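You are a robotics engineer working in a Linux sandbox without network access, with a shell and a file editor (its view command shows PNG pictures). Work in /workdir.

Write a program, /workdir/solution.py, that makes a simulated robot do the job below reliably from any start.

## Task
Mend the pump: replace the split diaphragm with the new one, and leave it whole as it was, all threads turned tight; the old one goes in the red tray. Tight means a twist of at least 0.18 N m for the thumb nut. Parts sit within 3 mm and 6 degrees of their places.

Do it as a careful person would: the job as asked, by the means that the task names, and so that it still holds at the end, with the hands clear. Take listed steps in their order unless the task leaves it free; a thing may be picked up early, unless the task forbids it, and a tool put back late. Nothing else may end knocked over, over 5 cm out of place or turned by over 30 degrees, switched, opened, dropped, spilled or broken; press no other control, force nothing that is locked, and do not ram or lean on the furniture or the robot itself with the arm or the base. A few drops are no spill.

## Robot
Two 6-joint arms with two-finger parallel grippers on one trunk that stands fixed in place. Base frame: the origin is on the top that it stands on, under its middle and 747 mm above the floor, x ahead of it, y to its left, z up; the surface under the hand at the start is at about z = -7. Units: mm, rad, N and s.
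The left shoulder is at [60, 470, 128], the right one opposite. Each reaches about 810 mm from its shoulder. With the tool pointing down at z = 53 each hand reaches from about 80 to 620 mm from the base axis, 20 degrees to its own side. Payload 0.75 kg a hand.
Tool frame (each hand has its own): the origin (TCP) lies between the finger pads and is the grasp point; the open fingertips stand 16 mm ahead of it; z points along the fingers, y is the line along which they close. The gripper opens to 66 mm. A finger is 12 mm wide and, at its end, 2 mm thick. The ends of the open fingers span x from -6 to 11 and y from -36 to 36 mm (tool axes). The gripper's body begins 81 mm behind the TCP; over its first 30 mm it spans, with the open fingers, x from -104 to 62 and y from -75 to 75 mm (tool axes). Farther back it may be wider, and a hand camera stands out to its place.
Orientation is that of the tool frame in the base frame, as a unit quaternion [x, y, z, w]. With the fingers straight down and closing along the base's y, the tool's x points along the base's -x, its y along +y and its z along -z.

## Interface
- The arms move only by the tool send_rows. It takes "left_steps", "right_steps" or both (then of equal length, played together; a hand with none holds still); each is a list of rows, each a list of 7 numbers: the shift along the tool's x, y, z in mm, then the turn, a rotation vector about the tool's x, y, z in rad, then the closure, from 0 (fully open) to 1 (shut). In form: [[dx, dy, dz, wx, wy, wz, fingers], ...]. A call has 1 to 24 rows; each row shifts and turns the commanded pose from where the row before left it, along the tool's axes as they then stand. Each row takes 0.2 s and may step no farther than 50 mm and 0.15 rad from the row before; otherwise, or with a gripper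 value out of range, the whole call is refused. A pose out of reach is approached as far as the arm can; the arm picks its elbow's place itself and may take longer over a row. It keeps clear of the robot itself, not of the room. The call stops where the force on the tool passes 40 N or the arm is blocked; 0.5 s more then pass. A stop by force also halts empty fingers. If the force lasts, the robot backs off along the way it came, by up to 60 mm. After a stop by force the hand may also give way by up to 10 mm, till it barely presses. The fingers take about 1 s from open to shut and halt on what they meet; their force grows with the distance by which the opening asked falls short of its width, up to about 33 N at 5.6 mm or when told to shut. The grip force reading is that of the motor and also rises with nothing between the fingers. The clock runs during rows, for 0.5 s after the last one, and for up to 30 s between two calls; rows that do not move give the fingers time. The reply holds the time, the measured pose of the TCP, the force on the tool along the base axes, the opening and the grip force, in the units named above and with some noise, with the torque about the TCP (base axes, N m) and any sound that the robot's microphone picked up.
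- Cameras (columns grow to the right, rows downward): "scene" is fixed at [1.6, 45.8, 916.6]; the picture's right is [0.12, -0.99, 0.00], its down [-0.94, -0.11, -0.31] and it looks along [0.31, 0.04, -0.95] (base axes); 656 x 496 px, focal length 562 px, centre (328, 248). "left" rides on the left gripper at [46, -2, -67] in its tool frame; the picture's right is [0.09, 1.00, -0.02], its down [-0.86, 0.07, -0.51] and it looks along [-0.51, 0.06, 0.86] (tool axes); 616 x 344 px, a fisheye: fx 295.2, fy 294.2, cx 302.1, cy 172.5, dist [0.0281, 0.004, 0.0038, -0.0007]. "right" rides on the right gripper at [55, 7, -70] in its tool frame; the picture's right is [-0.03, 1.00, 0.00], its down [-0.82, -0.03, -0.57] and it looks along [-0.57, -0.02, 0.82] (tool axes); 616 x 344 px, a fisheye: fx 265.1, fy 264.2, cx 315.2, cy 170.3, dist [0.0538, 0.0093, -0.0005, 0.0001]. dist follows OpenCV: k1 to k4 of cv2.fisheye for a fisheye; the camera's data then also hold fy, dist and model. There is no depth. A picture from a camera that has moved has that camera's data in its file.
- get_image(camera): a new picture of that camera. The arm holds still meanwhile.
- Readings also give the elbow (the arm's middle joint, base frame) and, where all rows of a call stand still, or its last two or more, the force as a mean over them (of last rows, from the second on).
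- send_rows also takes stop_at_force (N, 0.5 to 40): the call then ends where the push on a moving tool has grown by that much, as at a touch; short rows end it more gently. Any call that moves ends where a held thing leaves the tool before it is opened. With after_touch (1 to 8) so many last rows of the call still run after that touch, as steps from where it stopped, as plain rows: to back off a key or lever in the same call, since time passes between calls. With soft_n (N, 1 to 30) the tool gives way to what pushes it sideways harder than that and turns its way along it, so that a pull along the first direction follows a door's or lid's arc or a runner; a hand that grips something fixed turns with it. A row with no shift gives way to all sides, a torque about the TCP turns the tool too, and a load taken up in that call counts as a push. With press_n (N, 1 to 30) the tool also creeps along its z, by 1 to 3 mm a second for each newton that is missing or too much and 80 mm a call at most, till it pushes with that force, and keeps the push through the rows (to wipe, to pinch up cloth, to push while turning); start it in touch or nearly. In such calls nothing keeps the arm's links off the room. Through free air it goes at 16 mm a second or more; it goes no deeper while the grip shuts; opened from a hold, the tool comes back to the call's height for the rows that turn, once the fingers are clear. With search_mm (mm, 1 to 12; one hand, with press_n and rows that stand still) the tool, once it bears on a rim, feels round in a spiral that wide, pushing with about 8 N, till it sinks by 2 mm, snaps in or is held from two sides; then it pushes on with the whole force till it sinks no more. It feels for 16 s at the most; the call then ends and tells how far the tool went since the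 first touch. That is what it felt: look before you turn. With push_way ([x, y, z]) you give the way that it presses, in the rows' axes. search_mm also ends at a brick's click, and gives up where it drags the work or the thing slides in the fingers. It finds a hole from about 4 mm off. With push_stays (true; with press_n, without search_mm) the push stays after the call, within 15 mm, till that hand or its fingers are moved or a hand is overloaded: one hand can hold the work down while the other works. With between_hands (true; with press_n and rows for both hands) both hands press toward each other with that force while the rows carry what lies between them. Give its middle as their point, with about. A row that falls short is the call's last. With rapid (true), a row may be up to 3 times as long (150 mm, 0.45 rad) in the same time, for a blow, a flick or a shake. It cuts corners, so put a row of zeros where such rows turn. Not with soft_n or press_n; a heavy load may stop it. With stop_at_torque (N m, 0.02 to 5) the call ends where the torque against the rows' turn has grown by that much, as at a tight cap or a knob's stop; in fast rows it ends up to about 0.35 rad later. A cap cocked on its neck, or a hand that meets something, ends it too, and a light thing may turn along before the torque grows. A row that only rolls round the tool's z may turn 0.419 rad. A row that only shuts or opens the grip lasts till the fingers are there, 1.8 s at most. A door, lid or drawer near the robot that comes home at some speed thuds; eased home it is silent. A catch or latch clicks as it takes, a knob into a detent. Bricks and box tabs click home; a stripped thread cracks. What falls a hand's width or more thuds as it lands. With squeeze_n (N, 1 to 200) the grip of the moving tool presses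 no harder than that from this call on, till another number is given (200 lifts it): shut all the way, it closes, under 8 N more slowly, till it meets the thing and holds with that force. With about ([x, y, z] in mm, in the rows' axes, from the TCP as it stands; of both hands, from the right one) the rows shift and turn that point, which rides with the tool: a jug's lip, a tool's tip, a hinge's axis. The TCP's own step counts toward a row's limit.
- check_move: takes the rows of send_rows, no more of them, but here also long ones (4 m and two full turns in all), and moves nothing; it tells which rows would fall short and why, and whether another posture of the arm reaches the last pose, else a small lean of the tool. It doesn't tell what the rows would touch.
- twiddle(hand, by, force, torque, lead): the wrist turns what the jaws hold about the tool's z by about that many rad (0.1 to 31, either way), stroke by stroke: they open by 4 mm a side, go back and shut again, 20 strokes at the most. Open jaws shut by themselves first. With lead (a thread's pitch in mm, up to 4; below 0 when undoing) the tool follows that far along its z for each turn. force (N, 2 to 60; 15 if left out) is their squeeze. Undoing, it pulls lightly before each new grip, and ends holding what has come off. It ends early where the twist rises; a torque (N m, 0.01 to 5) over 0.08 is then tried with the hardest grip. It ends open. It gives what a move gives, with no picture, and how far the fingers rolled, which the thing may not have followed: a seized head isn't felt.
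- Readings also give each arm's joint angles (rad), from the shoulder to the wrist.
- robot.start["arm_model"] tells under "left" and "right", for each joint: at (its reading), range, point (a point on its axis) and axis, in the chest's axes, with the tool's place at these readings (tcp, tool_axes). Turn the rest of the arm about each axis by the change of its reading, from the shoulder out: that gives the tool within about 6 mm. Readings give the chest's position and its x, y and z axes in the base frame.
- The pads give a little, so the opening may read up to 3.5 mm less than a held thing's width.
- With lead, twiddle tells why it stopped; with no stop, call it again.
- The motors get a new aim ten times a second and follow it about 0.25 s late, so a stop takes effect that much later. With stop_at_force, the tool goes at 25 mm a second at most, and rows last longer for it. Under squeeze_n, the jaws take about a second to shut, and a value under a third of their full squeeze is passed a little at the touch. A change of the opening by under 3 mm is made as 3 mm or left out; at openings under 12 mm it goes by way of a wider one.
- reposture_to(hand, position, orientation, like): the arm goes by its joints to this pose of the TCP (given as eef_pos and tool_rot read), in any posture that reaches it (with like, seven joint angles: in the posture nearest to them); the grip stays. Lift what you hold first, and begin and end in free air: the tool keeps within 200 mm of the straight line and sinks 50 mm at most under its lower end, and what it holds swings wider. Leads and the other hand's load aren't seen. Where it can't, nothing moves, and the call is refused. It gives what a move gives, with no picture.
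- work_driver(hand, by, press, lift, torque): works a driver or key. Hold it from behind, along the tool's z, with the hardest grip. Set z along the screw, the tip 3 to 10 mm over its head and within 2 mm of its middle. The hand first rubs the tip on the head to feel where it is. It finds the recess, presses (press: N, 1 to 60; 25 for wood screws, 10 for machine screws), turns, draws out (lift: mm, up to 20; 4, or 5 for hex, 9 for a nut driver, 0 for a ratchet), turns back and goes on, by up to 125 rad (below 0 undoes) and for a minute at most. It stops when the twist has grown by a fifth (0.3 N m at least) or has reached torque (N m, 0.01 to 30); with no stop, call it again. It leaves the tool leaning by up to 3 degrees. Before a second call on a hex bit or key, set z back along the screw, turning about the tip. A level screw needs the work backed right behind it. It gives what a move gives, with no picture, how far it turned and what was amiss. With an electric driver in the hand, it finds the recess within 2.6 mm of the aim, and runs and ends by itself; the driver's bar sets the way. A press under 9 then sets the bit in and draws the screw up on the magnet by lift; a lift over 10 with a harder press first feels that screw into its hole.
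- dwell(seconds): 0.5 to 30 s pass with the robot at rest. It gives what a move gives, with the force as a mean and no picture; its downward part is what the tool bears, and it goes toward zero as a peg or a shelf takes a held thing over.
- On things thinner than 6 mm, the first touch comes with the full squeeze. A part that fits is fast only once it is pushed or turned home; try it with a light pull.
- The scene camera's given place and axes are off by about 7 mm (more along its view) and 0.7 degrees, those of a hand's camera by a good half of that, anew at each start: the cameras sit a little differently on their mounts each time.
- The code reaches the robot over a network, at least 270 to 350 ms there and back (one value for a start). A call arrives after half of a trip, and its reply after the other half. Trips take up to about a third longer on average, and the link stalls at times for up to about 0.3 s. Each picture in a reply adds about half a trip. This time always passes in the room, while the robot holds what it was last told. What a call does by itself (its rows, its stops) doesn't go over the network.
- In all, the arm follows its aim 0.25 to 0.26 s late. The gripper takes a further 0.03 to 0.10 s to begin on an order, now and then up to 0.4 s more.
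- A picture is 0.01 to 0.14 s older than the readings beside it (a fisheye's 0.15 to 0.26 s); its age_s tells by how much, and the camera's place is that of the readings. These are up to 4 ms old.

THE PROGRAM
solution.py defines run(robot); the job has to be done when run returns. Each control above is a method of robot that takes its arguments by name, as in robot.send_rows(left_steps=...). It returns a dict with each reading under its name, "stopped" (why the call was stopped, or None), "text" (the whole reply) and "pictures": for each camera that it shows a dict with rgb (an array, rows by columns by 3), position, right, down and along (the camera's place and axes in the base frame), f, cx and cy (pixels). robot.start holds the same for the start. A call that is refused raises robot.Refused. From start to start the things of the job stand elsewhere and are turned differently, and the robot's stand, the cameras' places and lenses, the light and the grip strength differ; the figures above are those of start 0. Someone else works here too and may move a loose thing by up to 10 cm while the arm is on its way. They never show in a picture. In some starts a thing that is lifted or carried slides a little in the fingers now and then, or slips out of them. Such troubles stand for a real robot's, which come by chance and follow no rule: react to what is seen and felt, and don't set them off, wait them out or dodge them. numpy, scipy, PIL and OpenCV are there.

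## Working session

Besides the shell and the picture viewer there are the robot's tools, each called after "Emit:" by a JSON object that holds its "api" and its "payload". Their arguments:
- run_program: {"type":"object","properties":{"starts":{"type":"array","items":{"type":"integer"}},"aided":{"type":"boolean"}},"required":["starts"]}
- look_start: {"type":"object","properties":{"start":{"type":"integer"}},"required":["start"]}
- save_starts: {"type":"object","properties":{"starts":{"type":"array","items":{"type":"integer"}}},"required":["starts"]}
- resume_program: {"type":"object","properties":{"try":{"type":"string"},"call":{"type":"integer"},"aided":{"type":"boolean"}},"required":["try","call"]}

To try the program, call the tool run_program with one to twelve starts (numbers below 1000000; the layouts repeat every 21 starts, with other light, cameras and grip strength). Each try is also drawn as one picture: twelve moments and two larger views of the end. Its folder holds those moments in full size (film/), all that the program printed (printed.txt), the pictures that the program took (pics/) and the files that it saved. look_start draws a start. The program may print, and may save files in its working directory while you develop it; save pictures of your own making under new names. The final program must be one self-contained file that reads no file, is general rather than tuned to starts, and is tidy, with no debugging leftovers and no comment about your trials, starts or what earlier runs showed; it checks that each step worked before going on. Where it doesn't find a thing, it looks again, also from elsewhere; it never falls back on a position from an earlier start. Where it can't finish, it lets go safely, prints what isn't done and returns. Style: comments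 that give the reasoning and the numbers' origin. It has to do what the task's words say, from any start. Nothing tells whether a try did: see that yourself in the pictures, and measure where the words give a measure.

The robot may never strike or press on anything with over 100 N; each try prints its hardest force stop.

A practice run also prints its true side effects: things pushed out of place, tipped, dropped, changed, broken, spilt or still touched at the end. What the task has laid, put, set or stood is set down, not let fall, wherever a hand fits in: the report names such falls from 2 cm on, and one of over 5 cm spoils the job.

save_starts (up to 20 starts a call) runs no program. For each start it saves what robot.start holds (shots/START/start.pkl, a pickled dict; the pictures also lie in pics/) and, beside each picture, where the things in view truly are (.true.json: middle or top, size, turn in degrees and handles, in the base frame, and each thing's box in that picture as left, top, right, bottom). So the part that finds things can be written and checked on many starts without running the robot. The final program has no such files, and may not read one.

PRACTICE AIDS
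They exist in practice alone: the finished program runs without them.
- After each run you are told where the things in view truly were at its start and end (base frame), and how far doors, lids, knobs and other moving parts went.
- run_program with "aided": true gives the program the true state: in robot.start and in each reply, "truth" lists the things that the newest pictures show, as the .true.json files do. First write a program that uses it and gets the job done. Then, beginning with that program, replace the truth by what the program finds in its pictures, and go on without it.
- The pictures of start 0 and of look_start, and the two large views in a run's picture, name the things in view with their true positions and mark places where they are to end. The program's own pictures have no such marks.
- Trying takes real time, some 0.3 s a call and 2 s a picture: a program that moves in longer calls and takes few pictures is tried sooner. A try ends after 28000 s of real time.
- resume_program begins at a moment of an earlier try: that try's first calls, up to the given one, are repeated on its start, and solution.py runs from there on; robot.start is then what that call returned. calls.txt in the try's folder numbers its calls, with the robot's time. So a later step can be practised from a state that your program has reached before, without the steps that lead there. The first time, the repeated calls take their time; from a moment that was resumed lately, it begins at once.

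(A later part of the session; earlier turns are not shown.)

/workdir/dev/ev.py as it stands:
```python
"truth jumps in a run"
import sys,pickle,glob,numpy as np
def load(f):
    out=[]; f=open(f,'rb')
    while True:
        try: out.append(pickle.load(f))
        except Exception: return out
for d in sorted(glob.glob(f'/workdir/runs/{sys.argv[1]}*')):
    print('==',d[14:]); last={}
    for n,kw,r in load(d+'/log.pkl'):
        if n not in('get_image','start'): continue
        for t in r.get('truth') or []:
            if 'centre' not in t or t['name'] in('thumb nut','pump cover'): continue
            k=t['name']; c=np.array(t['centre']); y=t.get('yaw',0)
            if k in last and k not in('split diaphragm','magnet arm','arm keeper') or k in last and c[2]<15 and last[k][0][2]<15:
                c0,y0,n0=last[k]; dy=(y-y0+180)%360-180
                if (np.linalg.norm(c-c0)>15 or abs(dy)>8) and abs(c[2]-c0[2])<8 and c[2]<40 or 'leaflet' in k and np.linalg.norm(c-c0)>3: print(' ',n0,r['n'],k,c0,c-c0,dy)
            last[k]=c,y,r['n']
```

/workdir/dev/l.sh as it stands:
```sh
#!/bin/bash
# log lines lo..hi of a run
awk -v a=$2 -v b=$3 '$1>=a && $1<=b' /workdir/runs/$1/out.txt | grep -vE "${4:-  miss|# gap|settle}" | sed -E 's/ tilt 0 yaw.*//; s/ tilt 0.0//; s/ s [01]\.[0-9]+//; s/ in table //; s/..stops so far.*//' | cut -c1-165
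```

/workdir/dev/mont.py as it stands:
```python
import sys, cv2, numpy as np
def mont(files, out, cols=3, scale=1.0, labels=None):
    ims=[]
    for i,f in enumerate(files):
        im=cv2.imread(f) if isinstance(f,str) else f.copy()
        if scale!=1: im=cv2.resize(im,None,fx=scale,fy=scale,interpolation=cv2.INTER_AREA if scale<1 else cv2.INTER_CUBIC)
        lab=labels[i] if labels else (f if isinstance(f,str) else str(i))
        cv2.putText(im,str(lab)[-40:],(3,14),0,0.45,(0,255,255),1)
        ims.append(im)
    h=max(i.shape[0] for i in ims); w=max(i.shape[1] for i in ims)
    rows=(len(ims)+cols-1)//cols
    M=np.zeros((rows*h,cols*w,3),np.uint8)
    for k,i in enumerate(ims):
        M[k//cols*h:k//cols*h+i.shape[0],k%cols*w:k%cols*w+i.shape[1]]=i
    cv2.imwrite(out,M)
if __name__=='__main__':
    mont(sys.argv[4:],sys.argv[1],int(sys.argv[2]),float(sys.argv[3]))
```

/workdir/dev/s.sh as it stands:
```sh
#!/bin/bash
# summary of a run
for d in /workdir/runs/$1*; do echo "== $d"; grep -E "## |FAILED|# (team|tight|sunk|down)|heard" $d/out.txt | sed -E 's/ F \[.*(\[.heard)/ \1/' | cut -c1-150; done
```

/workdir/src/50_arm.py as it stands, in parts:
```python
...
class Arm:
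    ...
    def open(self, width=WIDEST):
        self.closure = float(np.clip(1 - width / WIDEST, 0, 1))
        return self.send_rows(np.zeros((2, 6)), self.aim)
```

Emit:
{"api": "run_program", "payload": {"starts": [4,3,7], "aided": true}}

```text
start 4: the program ran to its end; ended at 1239 s after 604 calls; force stops 0; side effects: none; picture: runs/044_start4/film.png
truly, at the start (base frame, mm): air pump middle [333.0, 75.0, 33.0], turned -81.0 degrees; pump cover middle [334.0, 68.0, 34.0], turned -81.0 degrees; new diaphragm middle [366.0, 321.0, 14.0], turned 157.0 degrees; thumb nut middle [323.0, 139.0, 67.0], turned 104.0 degrees; thumb nut middle [345.0, -3.0, 69.0], turned -66.0 degrees; scrap top [386.0, -107.0, -1.0], turned -65.0 degrees; red tray middle [386.0, -107.0, 6.0], turned -65.0 degrees; air pump leaflet middle [522.0, 223.0, 128.0], turned -81.0 degrees; spares board middle [309.0, 310.0, 0.0], turned -64.0 degrees; teal t-shirt middle [446.0, -388.0, 31.0], its own corners (two of the hem, then the upper outer ends) [[482.0, -443.0, -3.0], [426.0, -402.0, -3.0], [437.0, -282.0, -3.0], [480.0, -357.0, -3.0]], the middle of its top edge [464.0, -369.0, 72.0], 17% lying open
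truly, at the end (base frame, mm): air pump middle [331.0, 73.0, 33.0], turned -82.0 degrees; magnet arm middle [106.0, 210.0, 3.0], turned -119.0 degrees; pump cover middle [163.0, 97.0, 21.0], turned -118.0 degrees; new diaphragm middle [366.0, 321.0, 14.0], turned 157.0 degrees; arm keeper middle [185.0, 11.0, 3.0], turned 128.0 degrees; thumb nut middle [206.0, 65.0, 3.0], turned 61.0 degrees; thumb nut middle [223.0, -45.0, 3.0], turned -174.0 degrees; split diaphragm middle [383.0, -108.0, 11.0], turned 59.0 degrees; scrap top [386.0, -107.0, -1.0], turned -65.0 degrees; red tray middle [386.0, -107.0, 6.0], turned -65.0 degrees; air pump leaflet middle [522.0, 223.0, 128.0], turned -81.0 degrees; teal t-shirt middle [446.0, -388.0, 31.0], its own corners (two of the hem, then the upper outer ends) [[482.0, -443.0, -3.0], [426.0, -402.0, -3.0], [437.0, -282.0, -3.0], [480.0, -357.0, -3.0]], the middle of its top edge [464.0, -369.0, 72.0], 17% lying open; spares board middle [309.0, 310.0, 0.0], turned -64.0 degrees
299 something is in the way of the right hand
589 the old diaphragm has missed the tray
594 the left hand can't get at the old diaphragm
599 the left hand can't get at the old diaphragm
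604 the left hand can't get at the old diaphragm
halted

start 3: the program ran to its end; ended at 3258 s after 1668 calls; force stops 0; side effects: none; picture: runs/044_start3/film.png
truly, at the start (base frame, mm): air pump middle [290.0, 70.0, 28.0], turned -164.0 degrees; pump cover middle [284.0, 69.0, 28.0], turned -164.0 degrees; new diaphragm middle [310.0, 224.0, 5.0], turned 176.0 degrees; thumb nut middle [346.0, 86.0, 58.0], turned -70.0 degrees; thumb nut middle [223.0, 51.0, 58.0], turned 131.0 degrees; scrap top [299.0, -142.0, -2.0], turned -5.0 degrees; air pump leaflet middle [522.0, -106.0, 127.0], turned -105.0 degrees; red tray middle [299.0, -142.0, 4.0], turned -5.0 degrees; spares board middle [503.0, 204.0, -2.0], turned 46.0 degrees; orange towel middle [509.0, 469.0, 15.0], its own corners [[420.0, 495.0, -5.0], [443.0, 399.0, -5.0], [501.0, 348.0, -3.0], [614.0, 523.0, -5.0]], 23% lying open
truly, at the end (base frame, mm): air pump middle [339.0, 217.0, 31.0], turned 155.0 degrees; magnet arm middle [343.0, 214.0, 36.0], turned 157.0 degrees; pump cover middle [178.0, 256.0, 17.0], turned 30.0 degrees; new diaphragm middle [338.0, 256.0, 5.0], turned -117.0 degrees; arm keeper middle [372.0, 200.0, 44.0], turned 127.0 degrees; thumb nut middle [209.0, 183.0, 0.0], turned -105.0 degrees; thumb nut middle [116.0, -3.0, 0.0], turned -103.0 degrees; split diaphragm middle [342.0, 217.0, 29.0], turned 155.0 degrees; scrap top [299.0, -142.0, -2.0], turned -5.0 degrees; orange towel middle [509.0, 469.0, 15.0], its own corners [[420.0, 495.0, -5.0], [443.0, 399.0, -5.0], [501.0, 348.0, -3.0], [614.0, 523.0, -5.0]], 23% lying open; air pump leaflet middle [522.0, -106.0, 127.0], turned -105.0 degrees; red tray middle [299.0, -142.0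, 4.0], turned -5.0 degrees; spares board middle [503.0, 204.0, -2.0], turned 46.0 degrees; teal t-shirt middle [308.0, -492.0, 29.0], its own corners (two of the hem, then the upper outer ends) [[321.0, -555.0, -5.0], [284.0, -497.0, -5.0], [340.0, -390.0, -5.0], [352.0, -476.0, -5.0]], the middle of its top edge [333.0, -480.0, 71.0], 17% lying open
598 the keeper is nowhere to be seen
881 the keeper is nowhere to be seen
1148 the keeper is nowhere to be seen
1396 the keeper is nowhere to be seen
1668 the keeper is nowhere to be seen
halted

start 7: the program ran to its end; ended at 1684 s after 805 calls; force stops 0; side effects: none; picture: runs/044_start7/film.png
truly, at the start (base frame, mm): air pump middle [265.0, 68.0, 27.0], turned -103.0 degrees; pump cover middle [263.0, 62.0, 27.0], turned -103.0 degrees; new diaphragm middle [302.0, 238.0, 4.0], turned -36.0 degrees; thumb nut middle [278.0, 125.0, 57.0], turned -103.0 degrees; thumb nut middle [249.0, 0.0, 58.0], turned -40.0 degrees; scrap top [281.0, -104.0, -3.0], turned -86.0 degrees; air pump leaflet middle [467.0, -25.0, 126.0], turned -96.0 degrees; red tray middle [281.0, -104.0, 3.0], turned -86.0 degrees; spares board middle [204.0, 292.0, -3.0], turned -75.0 degrees; orange towel middle [306.0, 538.0, 14.0], its own corners [[213.0, 548.0, -6.0], [254.0, 458.0, -6.0], [321.0, 418.0, -4.0], [399.0, 612.0, -6.0]], 23% lying open; teal t-shirt middle [288.0, -443.0, 28.0], its own corners (two of the hem, then the upper outer ends) [[312.0, -503.0, -6.0], [266.0, -452.0, -6.0], [300.0, -337.0, -6.0], [328.0, -419.0, -6.0]], the middle of its top edge [310.0, -427.0, 70.0], 17% lying open
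truly, at the end (base frame, mm): air pump middle [279.0, 67.0, 27.0], turned -124.0 degrees; pump cover middle [277.0, 63.0, 27.0], turned -124.0 degrees; thumb nut middle [312.0, 116.0, 57.0], turned 31.0 degrees; thumb nut middle [240.0, 9.0, 57.0], turned -100.0 degrees; split diaphragm middle [279.0, -103.0, 7.0], turned -72.0 degrees; scrap top [281.0, -104.0, -3.0], turned -86.0 degrees; orange towel middle [306.0, 538.0, 14.0], its own corners [[213.0, 548.0, -6.0], [254.0, 458.0, -6.0], [321.0, 418.0, -4.0], [399.0, 612.0, -6.0]], 23% lying open; teal t-shirt middle [288.0, -443.0, 28.0], its own corners (two of the hem, then the upper outer ends) [[312.0, -503.0, -6.0], [266.0, -452.0, -6.0], [300.0, -337.0, -6.0], [328.0, -419.0, -6.0]], the middle of its top edge [310.0, -427.0, 70.0], 17% lying open; spares board middle [204.0, 292.0, -3.0], turned -75.0 degrees; temple leaflet middle [268.0, -999.0, 126.0], turned -91.0 degrees
200 something is in the way of the right hand
726 the pump is not where it was
The pump is mended, both nuts are tight, and the old diaphragm is in the tray.
```

```bash
cd /workdir; bash dev/s.sh 044 | grep -v "team" ; python3 dev/ev.py 044 | head -40
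```

```text
== /workdir/runs/044_start3
0 ## STEP 0 find the things t 0 cpu 0
25 ## STEP 1 get both hands to the pump t 49.3 cpu 9
53 ## STEP 2 take the near nut off t 113.8 cpu 20
148 ## STEP 3 take the far nut off t 300.3 cpu 28
261 ## STEP 4 take the cover off t 507.7 cpu 33
284 ## STEP 5 look into the pump t 553.1 cpu 34
287 ## STEP 6 take the keeper out t 557.4 cpu 34
321 ## STEP 7 take the lever out t 635.6 cpu 44
598 # FAILED the keeper is nowhere to be seen
881 # FAILED the keeper is nowhere to be seen
1148 # FAILED the keeper is nowhere to be seen
1396 # FAILED the keeper is nowhere to be seen
1668 # FAILED the keeper is nowhere to be seen
1668 ## END t 3257.4 cpu 401
== /workdir/runs/044_start4
0 ## STEP 0 find the things t 0 cpu 0
25 ## STEP 1 get both hands to the pump t 49.1 cpu 9
54 ## STEP 2 take the near nut off t 116.9 cpu 21
175 ## STEP 3 take the far nut off t 344.5 cpu 27
261 ## STEP 4 take the cover off t 522.1 cpu 32
284 ## STEP 5 look into the pump t 569.7 cpu 33
287 ## STEP 6 take the keeper out t 574.0 cpu 34
299 # FAILED something is in the way of the right hand
320 651.7s l move<lift 7 [326.9 117.6  76.3] ['heard: pop']
338 ## STEP 7 take the lever out t 689.5 cpu 47
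361 ## STEP 8 take the old diaphragm out t 726.2 cpu 47
382 779.7s l move<lift 7 [327.9  80.5  65.1] ['heard: pop']
386 ## STEP 9 put the old diaphragm in the tray t 787.2 cpu 58
589 # FAILED the old diaphragm has missed the tray
594 # FAILED the left hand can't get at the old diaphragm
599 # FAILED the left hand can't get at the old diaphragm
604 # FAILED the left hand can't get at the old diaphragm
604 ## END t 1238.4 cpu 114
== /workdir/runs/044_start7
0 ## STEP 0 find the things t 0 cpu 0
25 ## STEP 1 get both hands to the pump t 50.2 cpu 9
54 ## STEP 2 take the near nut off t 119.4 cpu 20
175 ## STEP 3 take the far nut off t 359.9 cpu 28
200 # FAILED something is in the way of the right hand
325 ## STEP 4 take the cover off t 636.4 cpu 39
349 ## STEP 5 look into the pump t 689.5 cpu 40
352 ## STEP 6 take the keeper out t 693.7 cpu 41
373 749.5s l move<lift 7 [279.4 105.4  69.8] ['heard: pop']
388 ## STEP 7 take the lever out t 776.2 cpu 51
410 ## STEP 8 take the old diaphragm out t 820.0 cpu 52
431 872.0s l move<lift 7 [274.1  72.8  56.1] ['heard: pop']
435 ## STEP 9 put the old diaphragm in the tray t 879.4 cpu 60
449 ## STEP 10 fit the new diaphragm t 911.2 cpu 61
469 # sunk [-9.6 -0.7 -4.8]
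472 953.1s l press<pushed_home 5 [266.7  68.7  44.4] ['heard: snap']
475 ## STEP 11 fit the lever t 958.8 cpu 62
498 # sunk [-9.7 -0.3 -6.7]
500 # down [-8.2  0.6 33.4]
503 ## STEP 12 fit the keeper t 1007.7 cpu 62
536 # sunk [-44.8  -0.5  -2.5]
553 1101.0s l press<pushed_home 5 [273.6 109.   64. ] ['heard: snap']
555 ## STEP 13 fit the cover t 1105.3 cpu 66
583 # sunk [-0.6 -0.8 -6. ]
585 # down [ 0.9  1.  12.3]
588 ## STEP 14 screw the near nut tight t 1161.3 cpu 67
612 # sunk [-68.7  -0.9  -4.8]
688 # tight 0.33 0.05
688 ## STEP 15 screw the far nut tight t 1392.6 cpu 75
717 # sunk [68.1 -0.1 -4.8]
726 # FAILED the pump is not where it was
802 # tight 0.4 0.21
802 ## STEP 16 put the pump back t 1669.1 cpu 89
805 ## END t 1683.8 cpu 89
== 044_start3
  313 315 new diaphragm [310. 224.   5.] [28. 27.  0.] 65.0
== 044_start4
== 044_start7
  716 726 air pump [259.  74.  27.] [21. -8.  0.] -21.0
```

```bash
cd /workdir && bash dev/l.sh 044_start3 287 326 | cut -c1-150; python3 dev/mont.py view/a.jpg 3 0.42 $(ls runs/044_start3/ov/*.jpg | awk -F/ '{n=substr($NF,1,4)+0; if(n>=294&&n<=325) print}')
```

```text
287    see pump 0.29 |u| 0.4 at [284.   68.6  -3.5] yaw 18.8 | err [-11.3  -2.2   1.9]
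287    see keeper 0.46 |u| 1.3 at [244.   54.9  36. ] yaw 18.8 in pump [-45.  -0.  42.] | err [-80.  -26.1   1.3]
287    see lever 0.43 |u| 1.0 at [276.   65.8  28.4] yaw 18.8 in pump [-9.  0. 34.] | err [-19.1  -4.6   1.9]
287    see pump 0.90 |u| 0.6 at [283.5  69.6  -3.5] yaw -161.0 | err [-1.1  2.5  1.8]
287    see keeper 1.00 |u| 0.1 at [323.6  83.4  36. ] yaw -161.0 in pump [-45.   0.  42.] | err [-0.4  2.4  1.3]
287    see lever 0.97 |u| 0.6 at [291.6  72.4  28.4] yaw -161.0 in pump [-9. -0. 34.] | err [-1.3  2.8  1.9]
287 ## STEP 6 take the keeper out t 557.4 cpu 34
287 # team keeper left 17.36 28.72 0 0.3 0.55 [41.4  0.  46. ]
287 # team keeper left 17.36 28.72 0 0.3 0.55 [41.4  0.  46. ]
288 570.3s l go<rest 24 [288.9 562.6 221.5] F [7.5 2.3 2.2] Mz 0.01 w 65.8   
289 572.0s l go<rest 4 [261.1 580.8 225.9] F [4.6 2.  2.9] Mz -0.03 w 65.8   
290 573.6s r open<reach_for 2 [ 262.3 -581.1  223.8] F [ 1.3 -0.4  0.2] Mz -0.05 w 0.0   
291 579.2s r go<reach_for 24 [202.9  69.1 211. ] F [  0.2 -19.2  -6.6] Mz 0.15 w 0.0   
292 581.1s r go<reach_for 5 [204.7  66.6 111.9] F [ -1.9 -18.7  -3.2] Mz 0.12 w 0.0   
293    see pump 0.64 |u| 0.7 at [283.5  69.4  -3.6] yaw -160.6 | err [-1.2  2.3  1.8]
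293    see pump 0.64 |u| 0.3 at [283.5  69.4  -3.6] yaw -160.6 | err [-1.2  2.3  1.8]
293 # search 0.25 [272.   76.6] -169.15
293    see pump 0.61 |u| 3.8 at [282.4  70.   -3.5] yaw -160.9 | err [-2.2  2.8  1.9]
294 586.5s r move<reach_for 6 [227.2  59.   75.8] F [-1.4 -8.2 -0.6] Mz -0.02 w 0.0   
295    see pump 0.78 |u| 0.7 at [283.5  69.5  -3.6] yaw -160.6 | err [-1.2  2.4  1.8]
296 588.9s r move<reach_for 5 [237.8  56.7  61.3] F [ 1.6 19.   2.4] Mz -0.12 w 0.0   
297 590.7s r move<hold_for 5 [237.6  56.8  61.1] F [-1.5 -1.8 10. ] Mz 0.09 w 0.0   
298 592.5s r press<hold_for 5 [237.6  56.8  61.1] F [-2.1 -6.2 18.1] Mz -0.04 w 0.0   
299 594.1s l open<reach_for 2 [260.1 580.8 225.8] F [ 1.5 -0.9 -0.9] Mz 0.0 w 30.8 hold 17.7  
300 598.8s l go<reach_for 19 [347.8  94.4 116.8] F [-5.4  5.1 -2. ] Mz 0.02 w 30.8 hold 17.3  
301    see pump 0.88 |u| 0.7 at [284.4  69.9  -3.7] yaw -160.8 | err [-0.3  2.8  1.7]
302 601.3s l move<reach_for 6 [336.9  88.5  75.3] F [ 2.5 -2.8  1.8] Mz -0.03 w 30.8 hold 17.3  
303    see pump 0.88 |u| 0.7 at [284.3  69.9  -3.7] yaw -160.8 | err [-0.4  2.7  1.7]
304 603.9s l move<reach_for 6 [329.9  85.5  56.4] F [ 2.  -1.1  1.3] Mz -0.03 w 30.8 hold 16.9  
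305 605.3s l open<pinch 2 [330.3  85.4  56. ] F [ 4.3 -4.1  5.2] Mz -0.11 w 14.0 hold 16.7  
306 607.7s l move<lift 7 [328.5  87.8  59.4] F [ -1.4   1.2 -10.6] Mz 0.05 w 14.0 hold 20.2  
307 610.3s l move<lift 9 [326.6  88.2  63.6] F [ -0.4  -0.5 -12.9] Mz -0.05 w 14.0 hold 21.8  
308 613.2s l move<lift 10 [325.8  88.6  67.1] F [ -1.5   0.4 -13.2] Mz 0.02 w 14.0 hold 21.3  
309 615.2s l move<draw_clear 6 [322.1  90.9  78.2] F [ -1.7  -0.6 -14.4] Mz 0.03 w 14.0 hold 22.8  
310    see keeper 0.42 |u| 1.2 at [315.6  90.7  58.1] yaw 18.5 tilt 4.8 in left [-0.4 -0.  21.4] | err [-0.1  3.2  1.4] tilt 12 yaw -164.0
310    see keeper 0.95 |u| 1.1 at [315.9  90.9  57.5] yaw 18.0 tilt 7.1 in left [-0.9  0.1 21.8] | err [-0.5  3.3  0.8] tilt 12 yaw -164.0
311 617.6s r press<back_off 5 [233.7  58.2  65.5] F [ 0.5  2.5 -0.6] Mz 0.07 w 0.0   
312 620.0s r move<back_off 8 [203.3  68.3 114.7] F [0.8 4.6 2. ] Mz -0.09 w 0.0   
314 624.0s l go<set_down 12 [375.7 202.4  97.3] F [ 8.8 -7.1 -2.9] Mz 0.05 w 14.0   
315    see keeper 0.55 |u| 1.4 at [370.5 207.6  77.4] yaw -44.5 tilt 1.9 in left [-0.6  0.1 21.6] | err [-1.6  3.8  1.7] tilt 24 yaw 130.0
315    see keeper 1.00 |u| 1.2 at [370.5 207.6  73.3] yaw -44.5 tilt 1.8 in left [-2.1  0.1 25.4] | err [-1.6  3.8 -2.4] tilt 24 yaw 130.0
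315 # place [368.  210.   -3.7]
316 627.4s l move<set_down 10 [378.9 198.7  54.2] F [-5.2  4.5 24.3] Mz -0.02 w 14.0   
317 629.2s l sink<touch_down 5 [378.9 198.5  54.4] F [ 2.5 -2.9 14.4] Mz -0.05 w 14.0   
317 # ground 33.57
318 631.1s l press<set_down 5 [378.8 198.4  54.5] F [ 5.1 -5.   6.6] Mz 0.05 w 14.0   
319 633.3s l open<set_down 2 [378.5 198.3  54.5] F [-3.6  2.8 -1.5] Mz 0.01 w 31.1   
320 635.6s l move<back_off 7 [389.7 187.4  93.9] F [-9.1  7.  -2.4] Mz 0.01 w 31.1   
321    see keeper 0.44 |u| 1.8 at [374.1 203.4  -3.7] yaw -45.1 | err [  2.1   3.4 -41.3] tilt 9 yaw 127.0
321 ## STEP 7 take the lever out t 635.6 cpu 44
322 638.5s l open<find 2 [389.9 187.5  94. ] F [ 1.5 -1.3  0.5] Mz -0.03 w 66.1   
323 640.6s l go<views 6 [374.4 220.1 161.8] F [ 8.7 -6.7  2. ] Mz 0.0 w 66.1   
324 # search 0.79 [376.1 191.4] -45.05
325 643.4s l go<views 7 [341.  224.4 116. ] F [ 5.5 -4.8  1.4] Mz 0.02 w 66.1   
```

View /workdir/view/a.jpg

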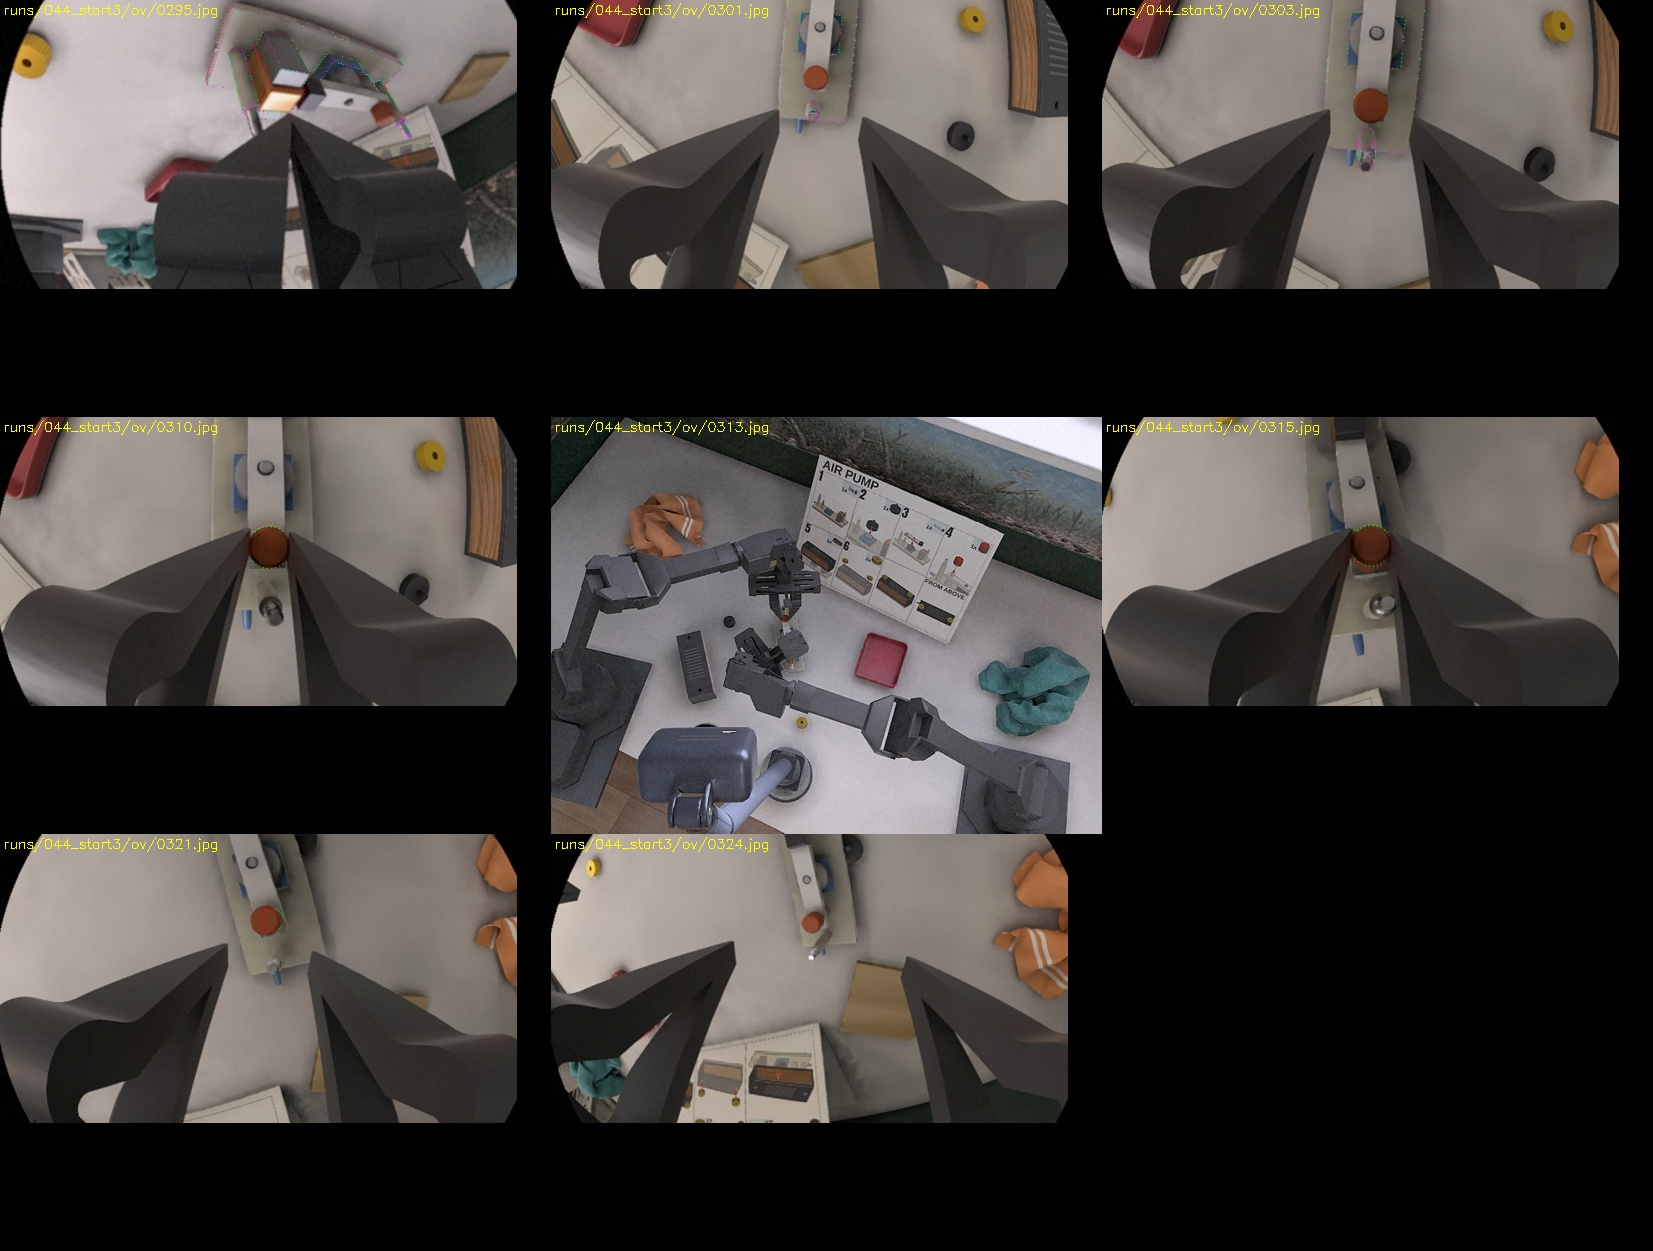

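```bash
cd /workdir && bash dev/l.sh 044_start4 294 299 "  miss" | cut -c1-150; bash dev/l.sh 044_start4 392 404 | cut -c1-150 | head -30;  bash dev/l.sh 044_start7 192 200 "XXX" | cut -c1-170; python3 dev/mont.py view/a.jpg 2 0.5 $(ls runs/044_start4/ov/*.jpg | awk -F/ '{n=substr($NF,1,4)+0; if(n>=390&&n<=407 || n==295) print}' | head -6)
```

```text
294 599.8s r move<reach_for 6 [301.5  49.3  41.6] F [-2.2 -5.2 -0.4] Mz -0.02 w 0.0   
295    see pump 0.92 |u| 1.1 at [331.3  66.   -2.4] yaw -82.7 | err [-1.5 -0.7  2.1]
296 602.3s r move<reach_for 6 [304.9  61.   25.8] F [-2.4 -6.3  0. ] Mz 0.0 w 0.0   
296 # gap [-0.8  1.3  1.7]
297 603.7s r settle<reach_for 3 [304.6  63.2  30.6] F [ 1.   2.6 -3.2] Mz 0.01 w 0.0   
297 # gap [-0.6 -1.1 -3.1]
298 605.4s r settle<reach_for 3 [303.6  61.2  25.3] F [-1.8 -1.3  0.2] Mz 0.02 w 0.0   
298 # gap [0.5 1.2 2.3]
299 606.8s r settle<reach_for 3 [305.8  64.3  32.5] F [ 1.9  3.  -3.1] Mz -0.02 w 0.0   
299 # gap [-1.9 -2.2 -5.1]
299 # FAILED something is in the way of the right hand
392 802.0s l go<set_down 13 [137.7 -15.1 119.2] F [-0.8  8.  -2.6] Mz 0.0 w 5.1   
393    see old diaphragm 0.94 |u| 0.6 at [136.2  -9.6  89.7] yaw -75.0 tilt 1.2 in left [-2.7 -0.  29.8] | err [-3.   2.5  2.3] tilt 1 yaw 91.0
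393 # place [134.   -6.   -2.4]
394 805.7s l move<set_down 11 [138.3 -12.5  33.5] F [ 1.1 -6.8  1.7] Mz 0.03 w 5.1   
395 807.5s l sink<touch_down 5 [138.3 -12.   29.6] F [-0.8  8.8 -0.8] Mz -0.01 w 5.1   
396 809.3s l sink<touch_down 5 [138.2 -11.8  27.3] F [-1.5  7.5  1.5] Mz 0.03 w 5.1   
397 811.2s l sink<touch_down 5 [138.2 -11.8  27.3] F [-0.3  2.1  3.9] Mz 0.01 w 5.1   
397 # ground 0.41
398 813.0s l press<set_down 5 [138.2 -11.9  27.5] F [-0.3  1.3 -1.4] Mz -0.01 w 5.1   
399 814.4s l open<set_down 2 [138.3 -11.9  27.4] F [ 0.   2.7 -1.6] Mz 0.0 w 22.1   
400 816.6s l move<back_off 7 [141.8 -27.3  75.1] F [-3.8 16.6 -2.2] Mz -0.03 w 22.1   
401    see old diaphragm 0.69 |u| 0.2 at [136.6  -6.   -2.3] yaw -74.4 | err [-3.4  2.   1.3]
402 823.0s l go<rest 24 [368.7 439.3 221. ] F [ 8.9 -1.6  3.1] Mz 0.03 w 22.1   
403 825.2s l go<rest 7 [256.1 577.8 216. ] F [5.6 1.8 0.3] Mz 0.05 w 22.1   
404 827.0s r open<reach_for 2 [388.3 -92.8 164.4] F [9.2 9.1 3.7] Mz 0.01 w 22.4   
192 401.1s r settle<reach_for 3 [250.4   2.   70.5] F [-1.9 -4.  -0.4] Mz 0.01 w 40.0 hold 16.5  
192       miss [ 0.5  0.2 -2.3] dq [-0.1  6.1 -2.9 -1.5  0.3  0. ] bias [-0.3 -9.1 -0.7 17.6 -1.9 -5.2] q [1.16, 0.59, 1.24, 0.09, 1.33, 2.78]
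192 # gap [-0.5 -0.2  2.2]
193 402.6s r settle<reach_for 3 [250.1   2.1  73.9] F [ 3.9  7.8 -0.8] Mz 0.06 w 40.0 hold 15.9  
193       miss [-0.1  0.5  1.2] dq [ 0.5 -2.2 -0.3  0.2 -0.9  0. ] bias [-0.7 -7.8 -0.5 17.4 -1.4 -5.2] q [1.16, 0.58, 1.24, 0.09, 1.33, 2.78]
193 # gap [-0.2 -0.4 -1.2]
194 404.1s r settle<reach_for 3 [249.7   0.7  72.7] F [ -4.5 -11.3  -2.1] Mz 0.03 w 40.0 hold 16.8  
194       miss [-0.4 -1.  -0. ] dq [-0.8  2.4 -3.9  1.7 10.1 -0. ] bias [-0.1 -9.3  1.8 16.4 -7.5 -5.2] q [1.16, 0.59, 1.24, 0.09, 1.34, 2.78]
194 # gap [0.4 1.1 0.1]
195 405.4s r open<strokes 2 [249.7   0.7  72.8] F [ -3.9 -12.2  -2.3] Mz 0.04 w 40.0 hold 17.2  
196 406.4s r roll<strokes 1 [249.7   0.7  72.8] F [ -5.1 -10.3  -2.5] Mz -0.03 w 40.0 hold 16.6  
197    see far nut 0.87 |u| 1.1 at [249.9   1.8  53.7] yaw -104.1 in pump [67.8 -0.1 61.5] | err [2.9 0.8 1.8]
197    see cover 0.86 |u| 1.4 at [265.5  64.    6.9] yaw -104.1 in pump [ 0.  0. 12.] | err [2.5 1.  3.2]
197 # gap [ 0.3  1.  -0.3]
198 408.5s r settle<strokes 3 [250.2   3.1  72. ] F [ 5.2 11.3 -0.9] Mz -0.03 w 40.0 hold 16.2  
198       miss [ 0.2  1.6 -0.5] dq [ 0.8  4.6 -6.3  0.3 -0.3  0. ] bias [ -0.6 -13.    6.6  16.3  -7.3  -5.2] q [1.16, 0.59, 1.24, 0.09, 1.32, 2.78]
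198 # gap [-0.3 -1.5  0.5]
199 410.0s r settle<strokes 3 [250.5   0.9  73.3] F [ 2.3  3.4 -3.2] Mz -0.03 w 40.0 hold 16.9  
199       miss [ 0.6 -0.7  0.7] dq [-0.3 -4.   4.3 -3.4 -2.8  0. ] bias [ -0.4 -10.6   4.1  18.3  -5.6  -5.2] q [1.16, 0.58, 1.25, 0.09, 1.32, 2.78]
199 # gap [-0.7  0.7 -0.8]
200 411.5s r settle<strokes 3 [249.6   0.2  68.6] F [-1.3 -3.2  0.4] Mz 0.08 w 40.0 hold 16.4  
200       miss [-0.2 -1.4 -3.8] dq [ -0.6  -0.5  14.    0.2 -12.5  -0. ] bias [ -0.  -10.4  -4.3  18.2   1.9  -5.2] q [1.16, 0.58, 1.27, 0.09, 1.31, 2.78]
200 # gap [0.3 1.3 3.9]
200 # FAILED something is in the way of the right hand
```

View /workdir/view/a.jpg

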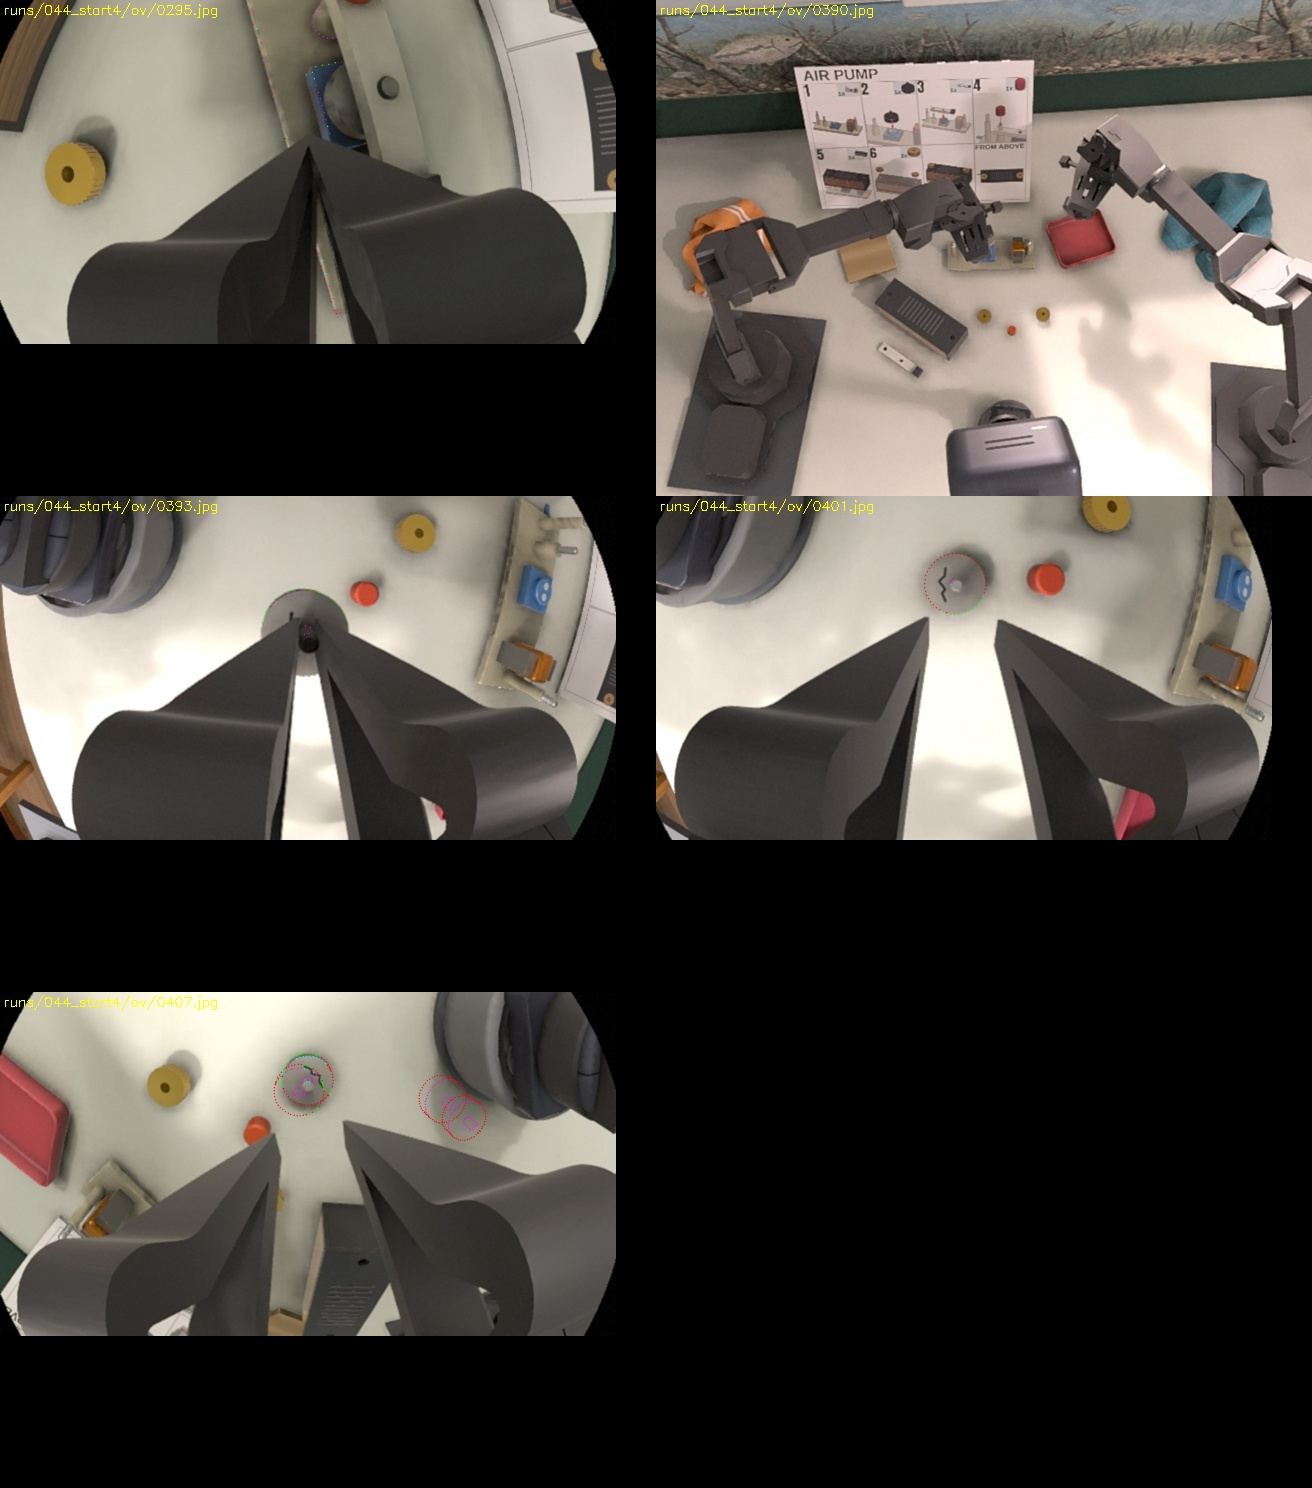

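```bash
cd /workdir && cat > dev/gaps.py <<'EOF'
import re,glob,sys,numpy as np,collections
S=collections.defaultdict(list)
for f in glob.glob(f'/workdir/runs/{sys.argv[1]}*/out.txt'):
    last=None;k=0
    for l in open(f):
        m=re.match(r'\d+ [\d.]+s [lr] (\S+) ',l)
        if m: k=k+1 if m[1]==last else 1; last=m[1]; fresh=True
        elif ' see ' in l: fresh=False; 
        m=re.match(r'\d+ # gap \[(.*)\]',l)
        if m and (fresh or 'roll' in last):
            g=np.array(m[1].split(),float)[:3]; S[last,min(k,4)].append((np.hypot(*g[:2]),abs(g[2]))); fresh=False
for k in sorted(S):
    a=np.array(S[k]); print(k,len(a),'side',np.percentile(a[:,0],[50,90,100]).round(1),'z',np.percentile(a[:,1],[50,90,100]).round(1))
EOF
python3 dev/gaps.py "04[24]"; grep -E "FAILED|set_down|# examine.*3.14 0.[7-9]|# examine.* 0 0.9|pinch" runs/044_start4/out.txt | awk '$1>404' | cut -c1-120; bash dev/l.sh 044_start4 405 414 | cut -c1-140
```

```text
('home_in<line_up', 1) 24 side [1.  2.  2.3] z [0.5 1.2 1.9]
('home_in<line_up', 2) 23 side [1.  1.5 1.7] z [0.7 1.6 2.3]
('home_in<line_up', 3) 16 side [0.9 1.5 2. ] z [0.6 1.2 2.1]
('home_in<line_up', 4) 46 side [0.6 1.4 4.1] z [0.5 1.2 1.7]
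('move<reach_for', 2) 161 side [0.9 2.2 4.1] z [ 1.1  2.3 10.4]
('roll<spin', 1) 159 side [0.8 1.4 2.3] z [0.4 1.2 2.9]
('roll<strokes', 1) 92 side [0.9 1.7 2.1] z [0.6 1.9 5.3]
('settle<reach_for', 1) 116 side [0.8 1.5 2.8] z [0.8 2.4 4.4]
('settle<reach_for', 2) 63 side [0.8 1.5 2.7] z [1.  2.2 5. ]
('settle<reach_for', 3) 41 side [0.6 1.3 2.9] z [1.1 2.9 5.1]
('settle<reach_for', 4) 69 side [0.7 1.6 2.1] z [1.2 2.7 6. ]
('settle<spin', 1) 85 side [0.7 1.5 2.4] z [0.5 1.7 2.5]
('settle<spin', 2) 40 side [0.7 1.5 2. ] z [0.6 1.3 2.1]
('settle<spin', 3) 22 side [0.6 1.5 1.9] z [0.4 1.6 1.7]
('settle<strokes', 1) 48 side [0.9 1.9 2.8] z [0.8 2.4 4.1]
('settle<strokes', 2) 30 side [0.7 1.5 2.4] z [0.8 2.3 3.2]
('settle<strokes', 3) 18 side [0.9 1.7 2.3] z [0.8 3.3 3.9]
412 846.4s r open<pinch 2 [138.8  -4.3  27.6] F [1.3 3.9 2.3] Mz 0.03 w 5.1   
416 854.2s r go<set_down 13 [ 379.5 -106.4   64.6] F [-5.  -4.  -0.7] Mz -0.01 w 5.1   
418 857.2s r move<set_down 5 [ 381.9 -107.2   36.9] F [1.7 2.9 1.4] Mz 0.02 w 5.1   
422 864.4s r press<set_down 5 [ 381.2 -107.9   30. ] F [6.2 6.7 3.5] Mz 0.0 w 5.1   
423 865.9s r open<set_down 2 [ 380.8 -107.7   29.9] F [ 1.3  3.1 -1.6] Mz 0.01 w 22.1   
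589 # examine old diaphragm 3.14 0.79
589 # FAILED the old diaphragm has missed the tray
594 # FAILED the left hand can't get at the old diaphragm
599 # FAILED the left hand can't get at the old diaphragm
604 # FAILED the left hand can't get at the old diaphragm
405 832.6s r go<reach_for 24 [248.6 -23.9 134.4] F [ 5.8 10.1  0.8] Mz -0.02 w 22.4   
406 837.5s r go<reach_for 20 [137.4  -4.5 103.3] F [ 0.  -0.7 -2.9] Mz 0.0 w 22.4   
407    see old diaphragm 0.57 |u| 1.5 at [137.   -6.3  -2.3] yaw -74.4 | err [-3.   1.7  1.3]
407    see old diaphragm 0.62 |u| 0.4 at [137.5  -7.3  -2.3] yaw -74.4 | err [-2.5  0.7  1.3]
407 # search 0.97 [138.  -4.] -74.39
407    see old diaphragm 0.41 |u| 1.8 at [138.   -4.   -2.4] yaw -74.4 | err [-2.   4.   1.3]
407 # search 0.44 [56. 38.] -74.39
407    see old diaphragm 0.19 |u| 0.5 at [56.  38.  -2.4] yaw -74.4 | err [-84.   46.    1.3]
407 # search 0.29 [44. 60.] -74.39
407    see old diaphragm 0.15 |u| 0.2 at [44.  60.  -2.4] yaw -74.4 | err [-96.   68.    1.3]
408 840.5s r move<reach_for 7 [140.   -5.   50.8] F [-1.3 -4.1 -0.2] Mz -0.04 w 22.4   
409    see old diaphragm 0.59 |u| 1.2 at [137.5  -6.9  -2.2] yaw -74.4 | err [-2.5  1.1  1.4]
409    see old diaphragm 0.58 |u| 0.3 at [137.5  -6.7  -2.2] yaw -74.4 | err [-2.5  1.3  1.4]
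409 # search 0.81 [140.   -5.3] -74.39
409    see old diaphragm 0.58 |u| 0.7 at [137.6  -6.6  -2.2] yaw -74.4 | err [-2.4  1.4  1.4]
409 # search 0.39 [60.  26.7] -74.39
409    see old diaphragm 0.13 |u| 2.1 at [60.  26.7 -2.4] yaw -74.4 | err [-80.   34.7   1.3]
409 # search 0.35 [152.   74.7] -74.39
409    see old diaphragm 0.12 |u| 1.0 at [152.   74.7  -2.4] yaw -74.4 | err [12.  82.7  1.3]
410 843.3s r move<reach_for 6 [139.5  -4.3  27.5] F [-0.4 -0.6  1.1] Mz -0.02 w 22.4   
412 846.4s r open<pinch 2 [138.8  -4.3  27.6] F [1.3 3.9 2.3] Mz 0.03 w 5.1   
413 848.6s r move<lift 7 [137.1  -4.   42.5] F [ 0.5  6.6 -2.2] Mz 0.02 w 5.1   
414 850.2s r move<draw_clear 4 [136.5  -3.2  54.1] F [ 1.   1.1 -3. ] Mz 0.02 w 5.1   
```

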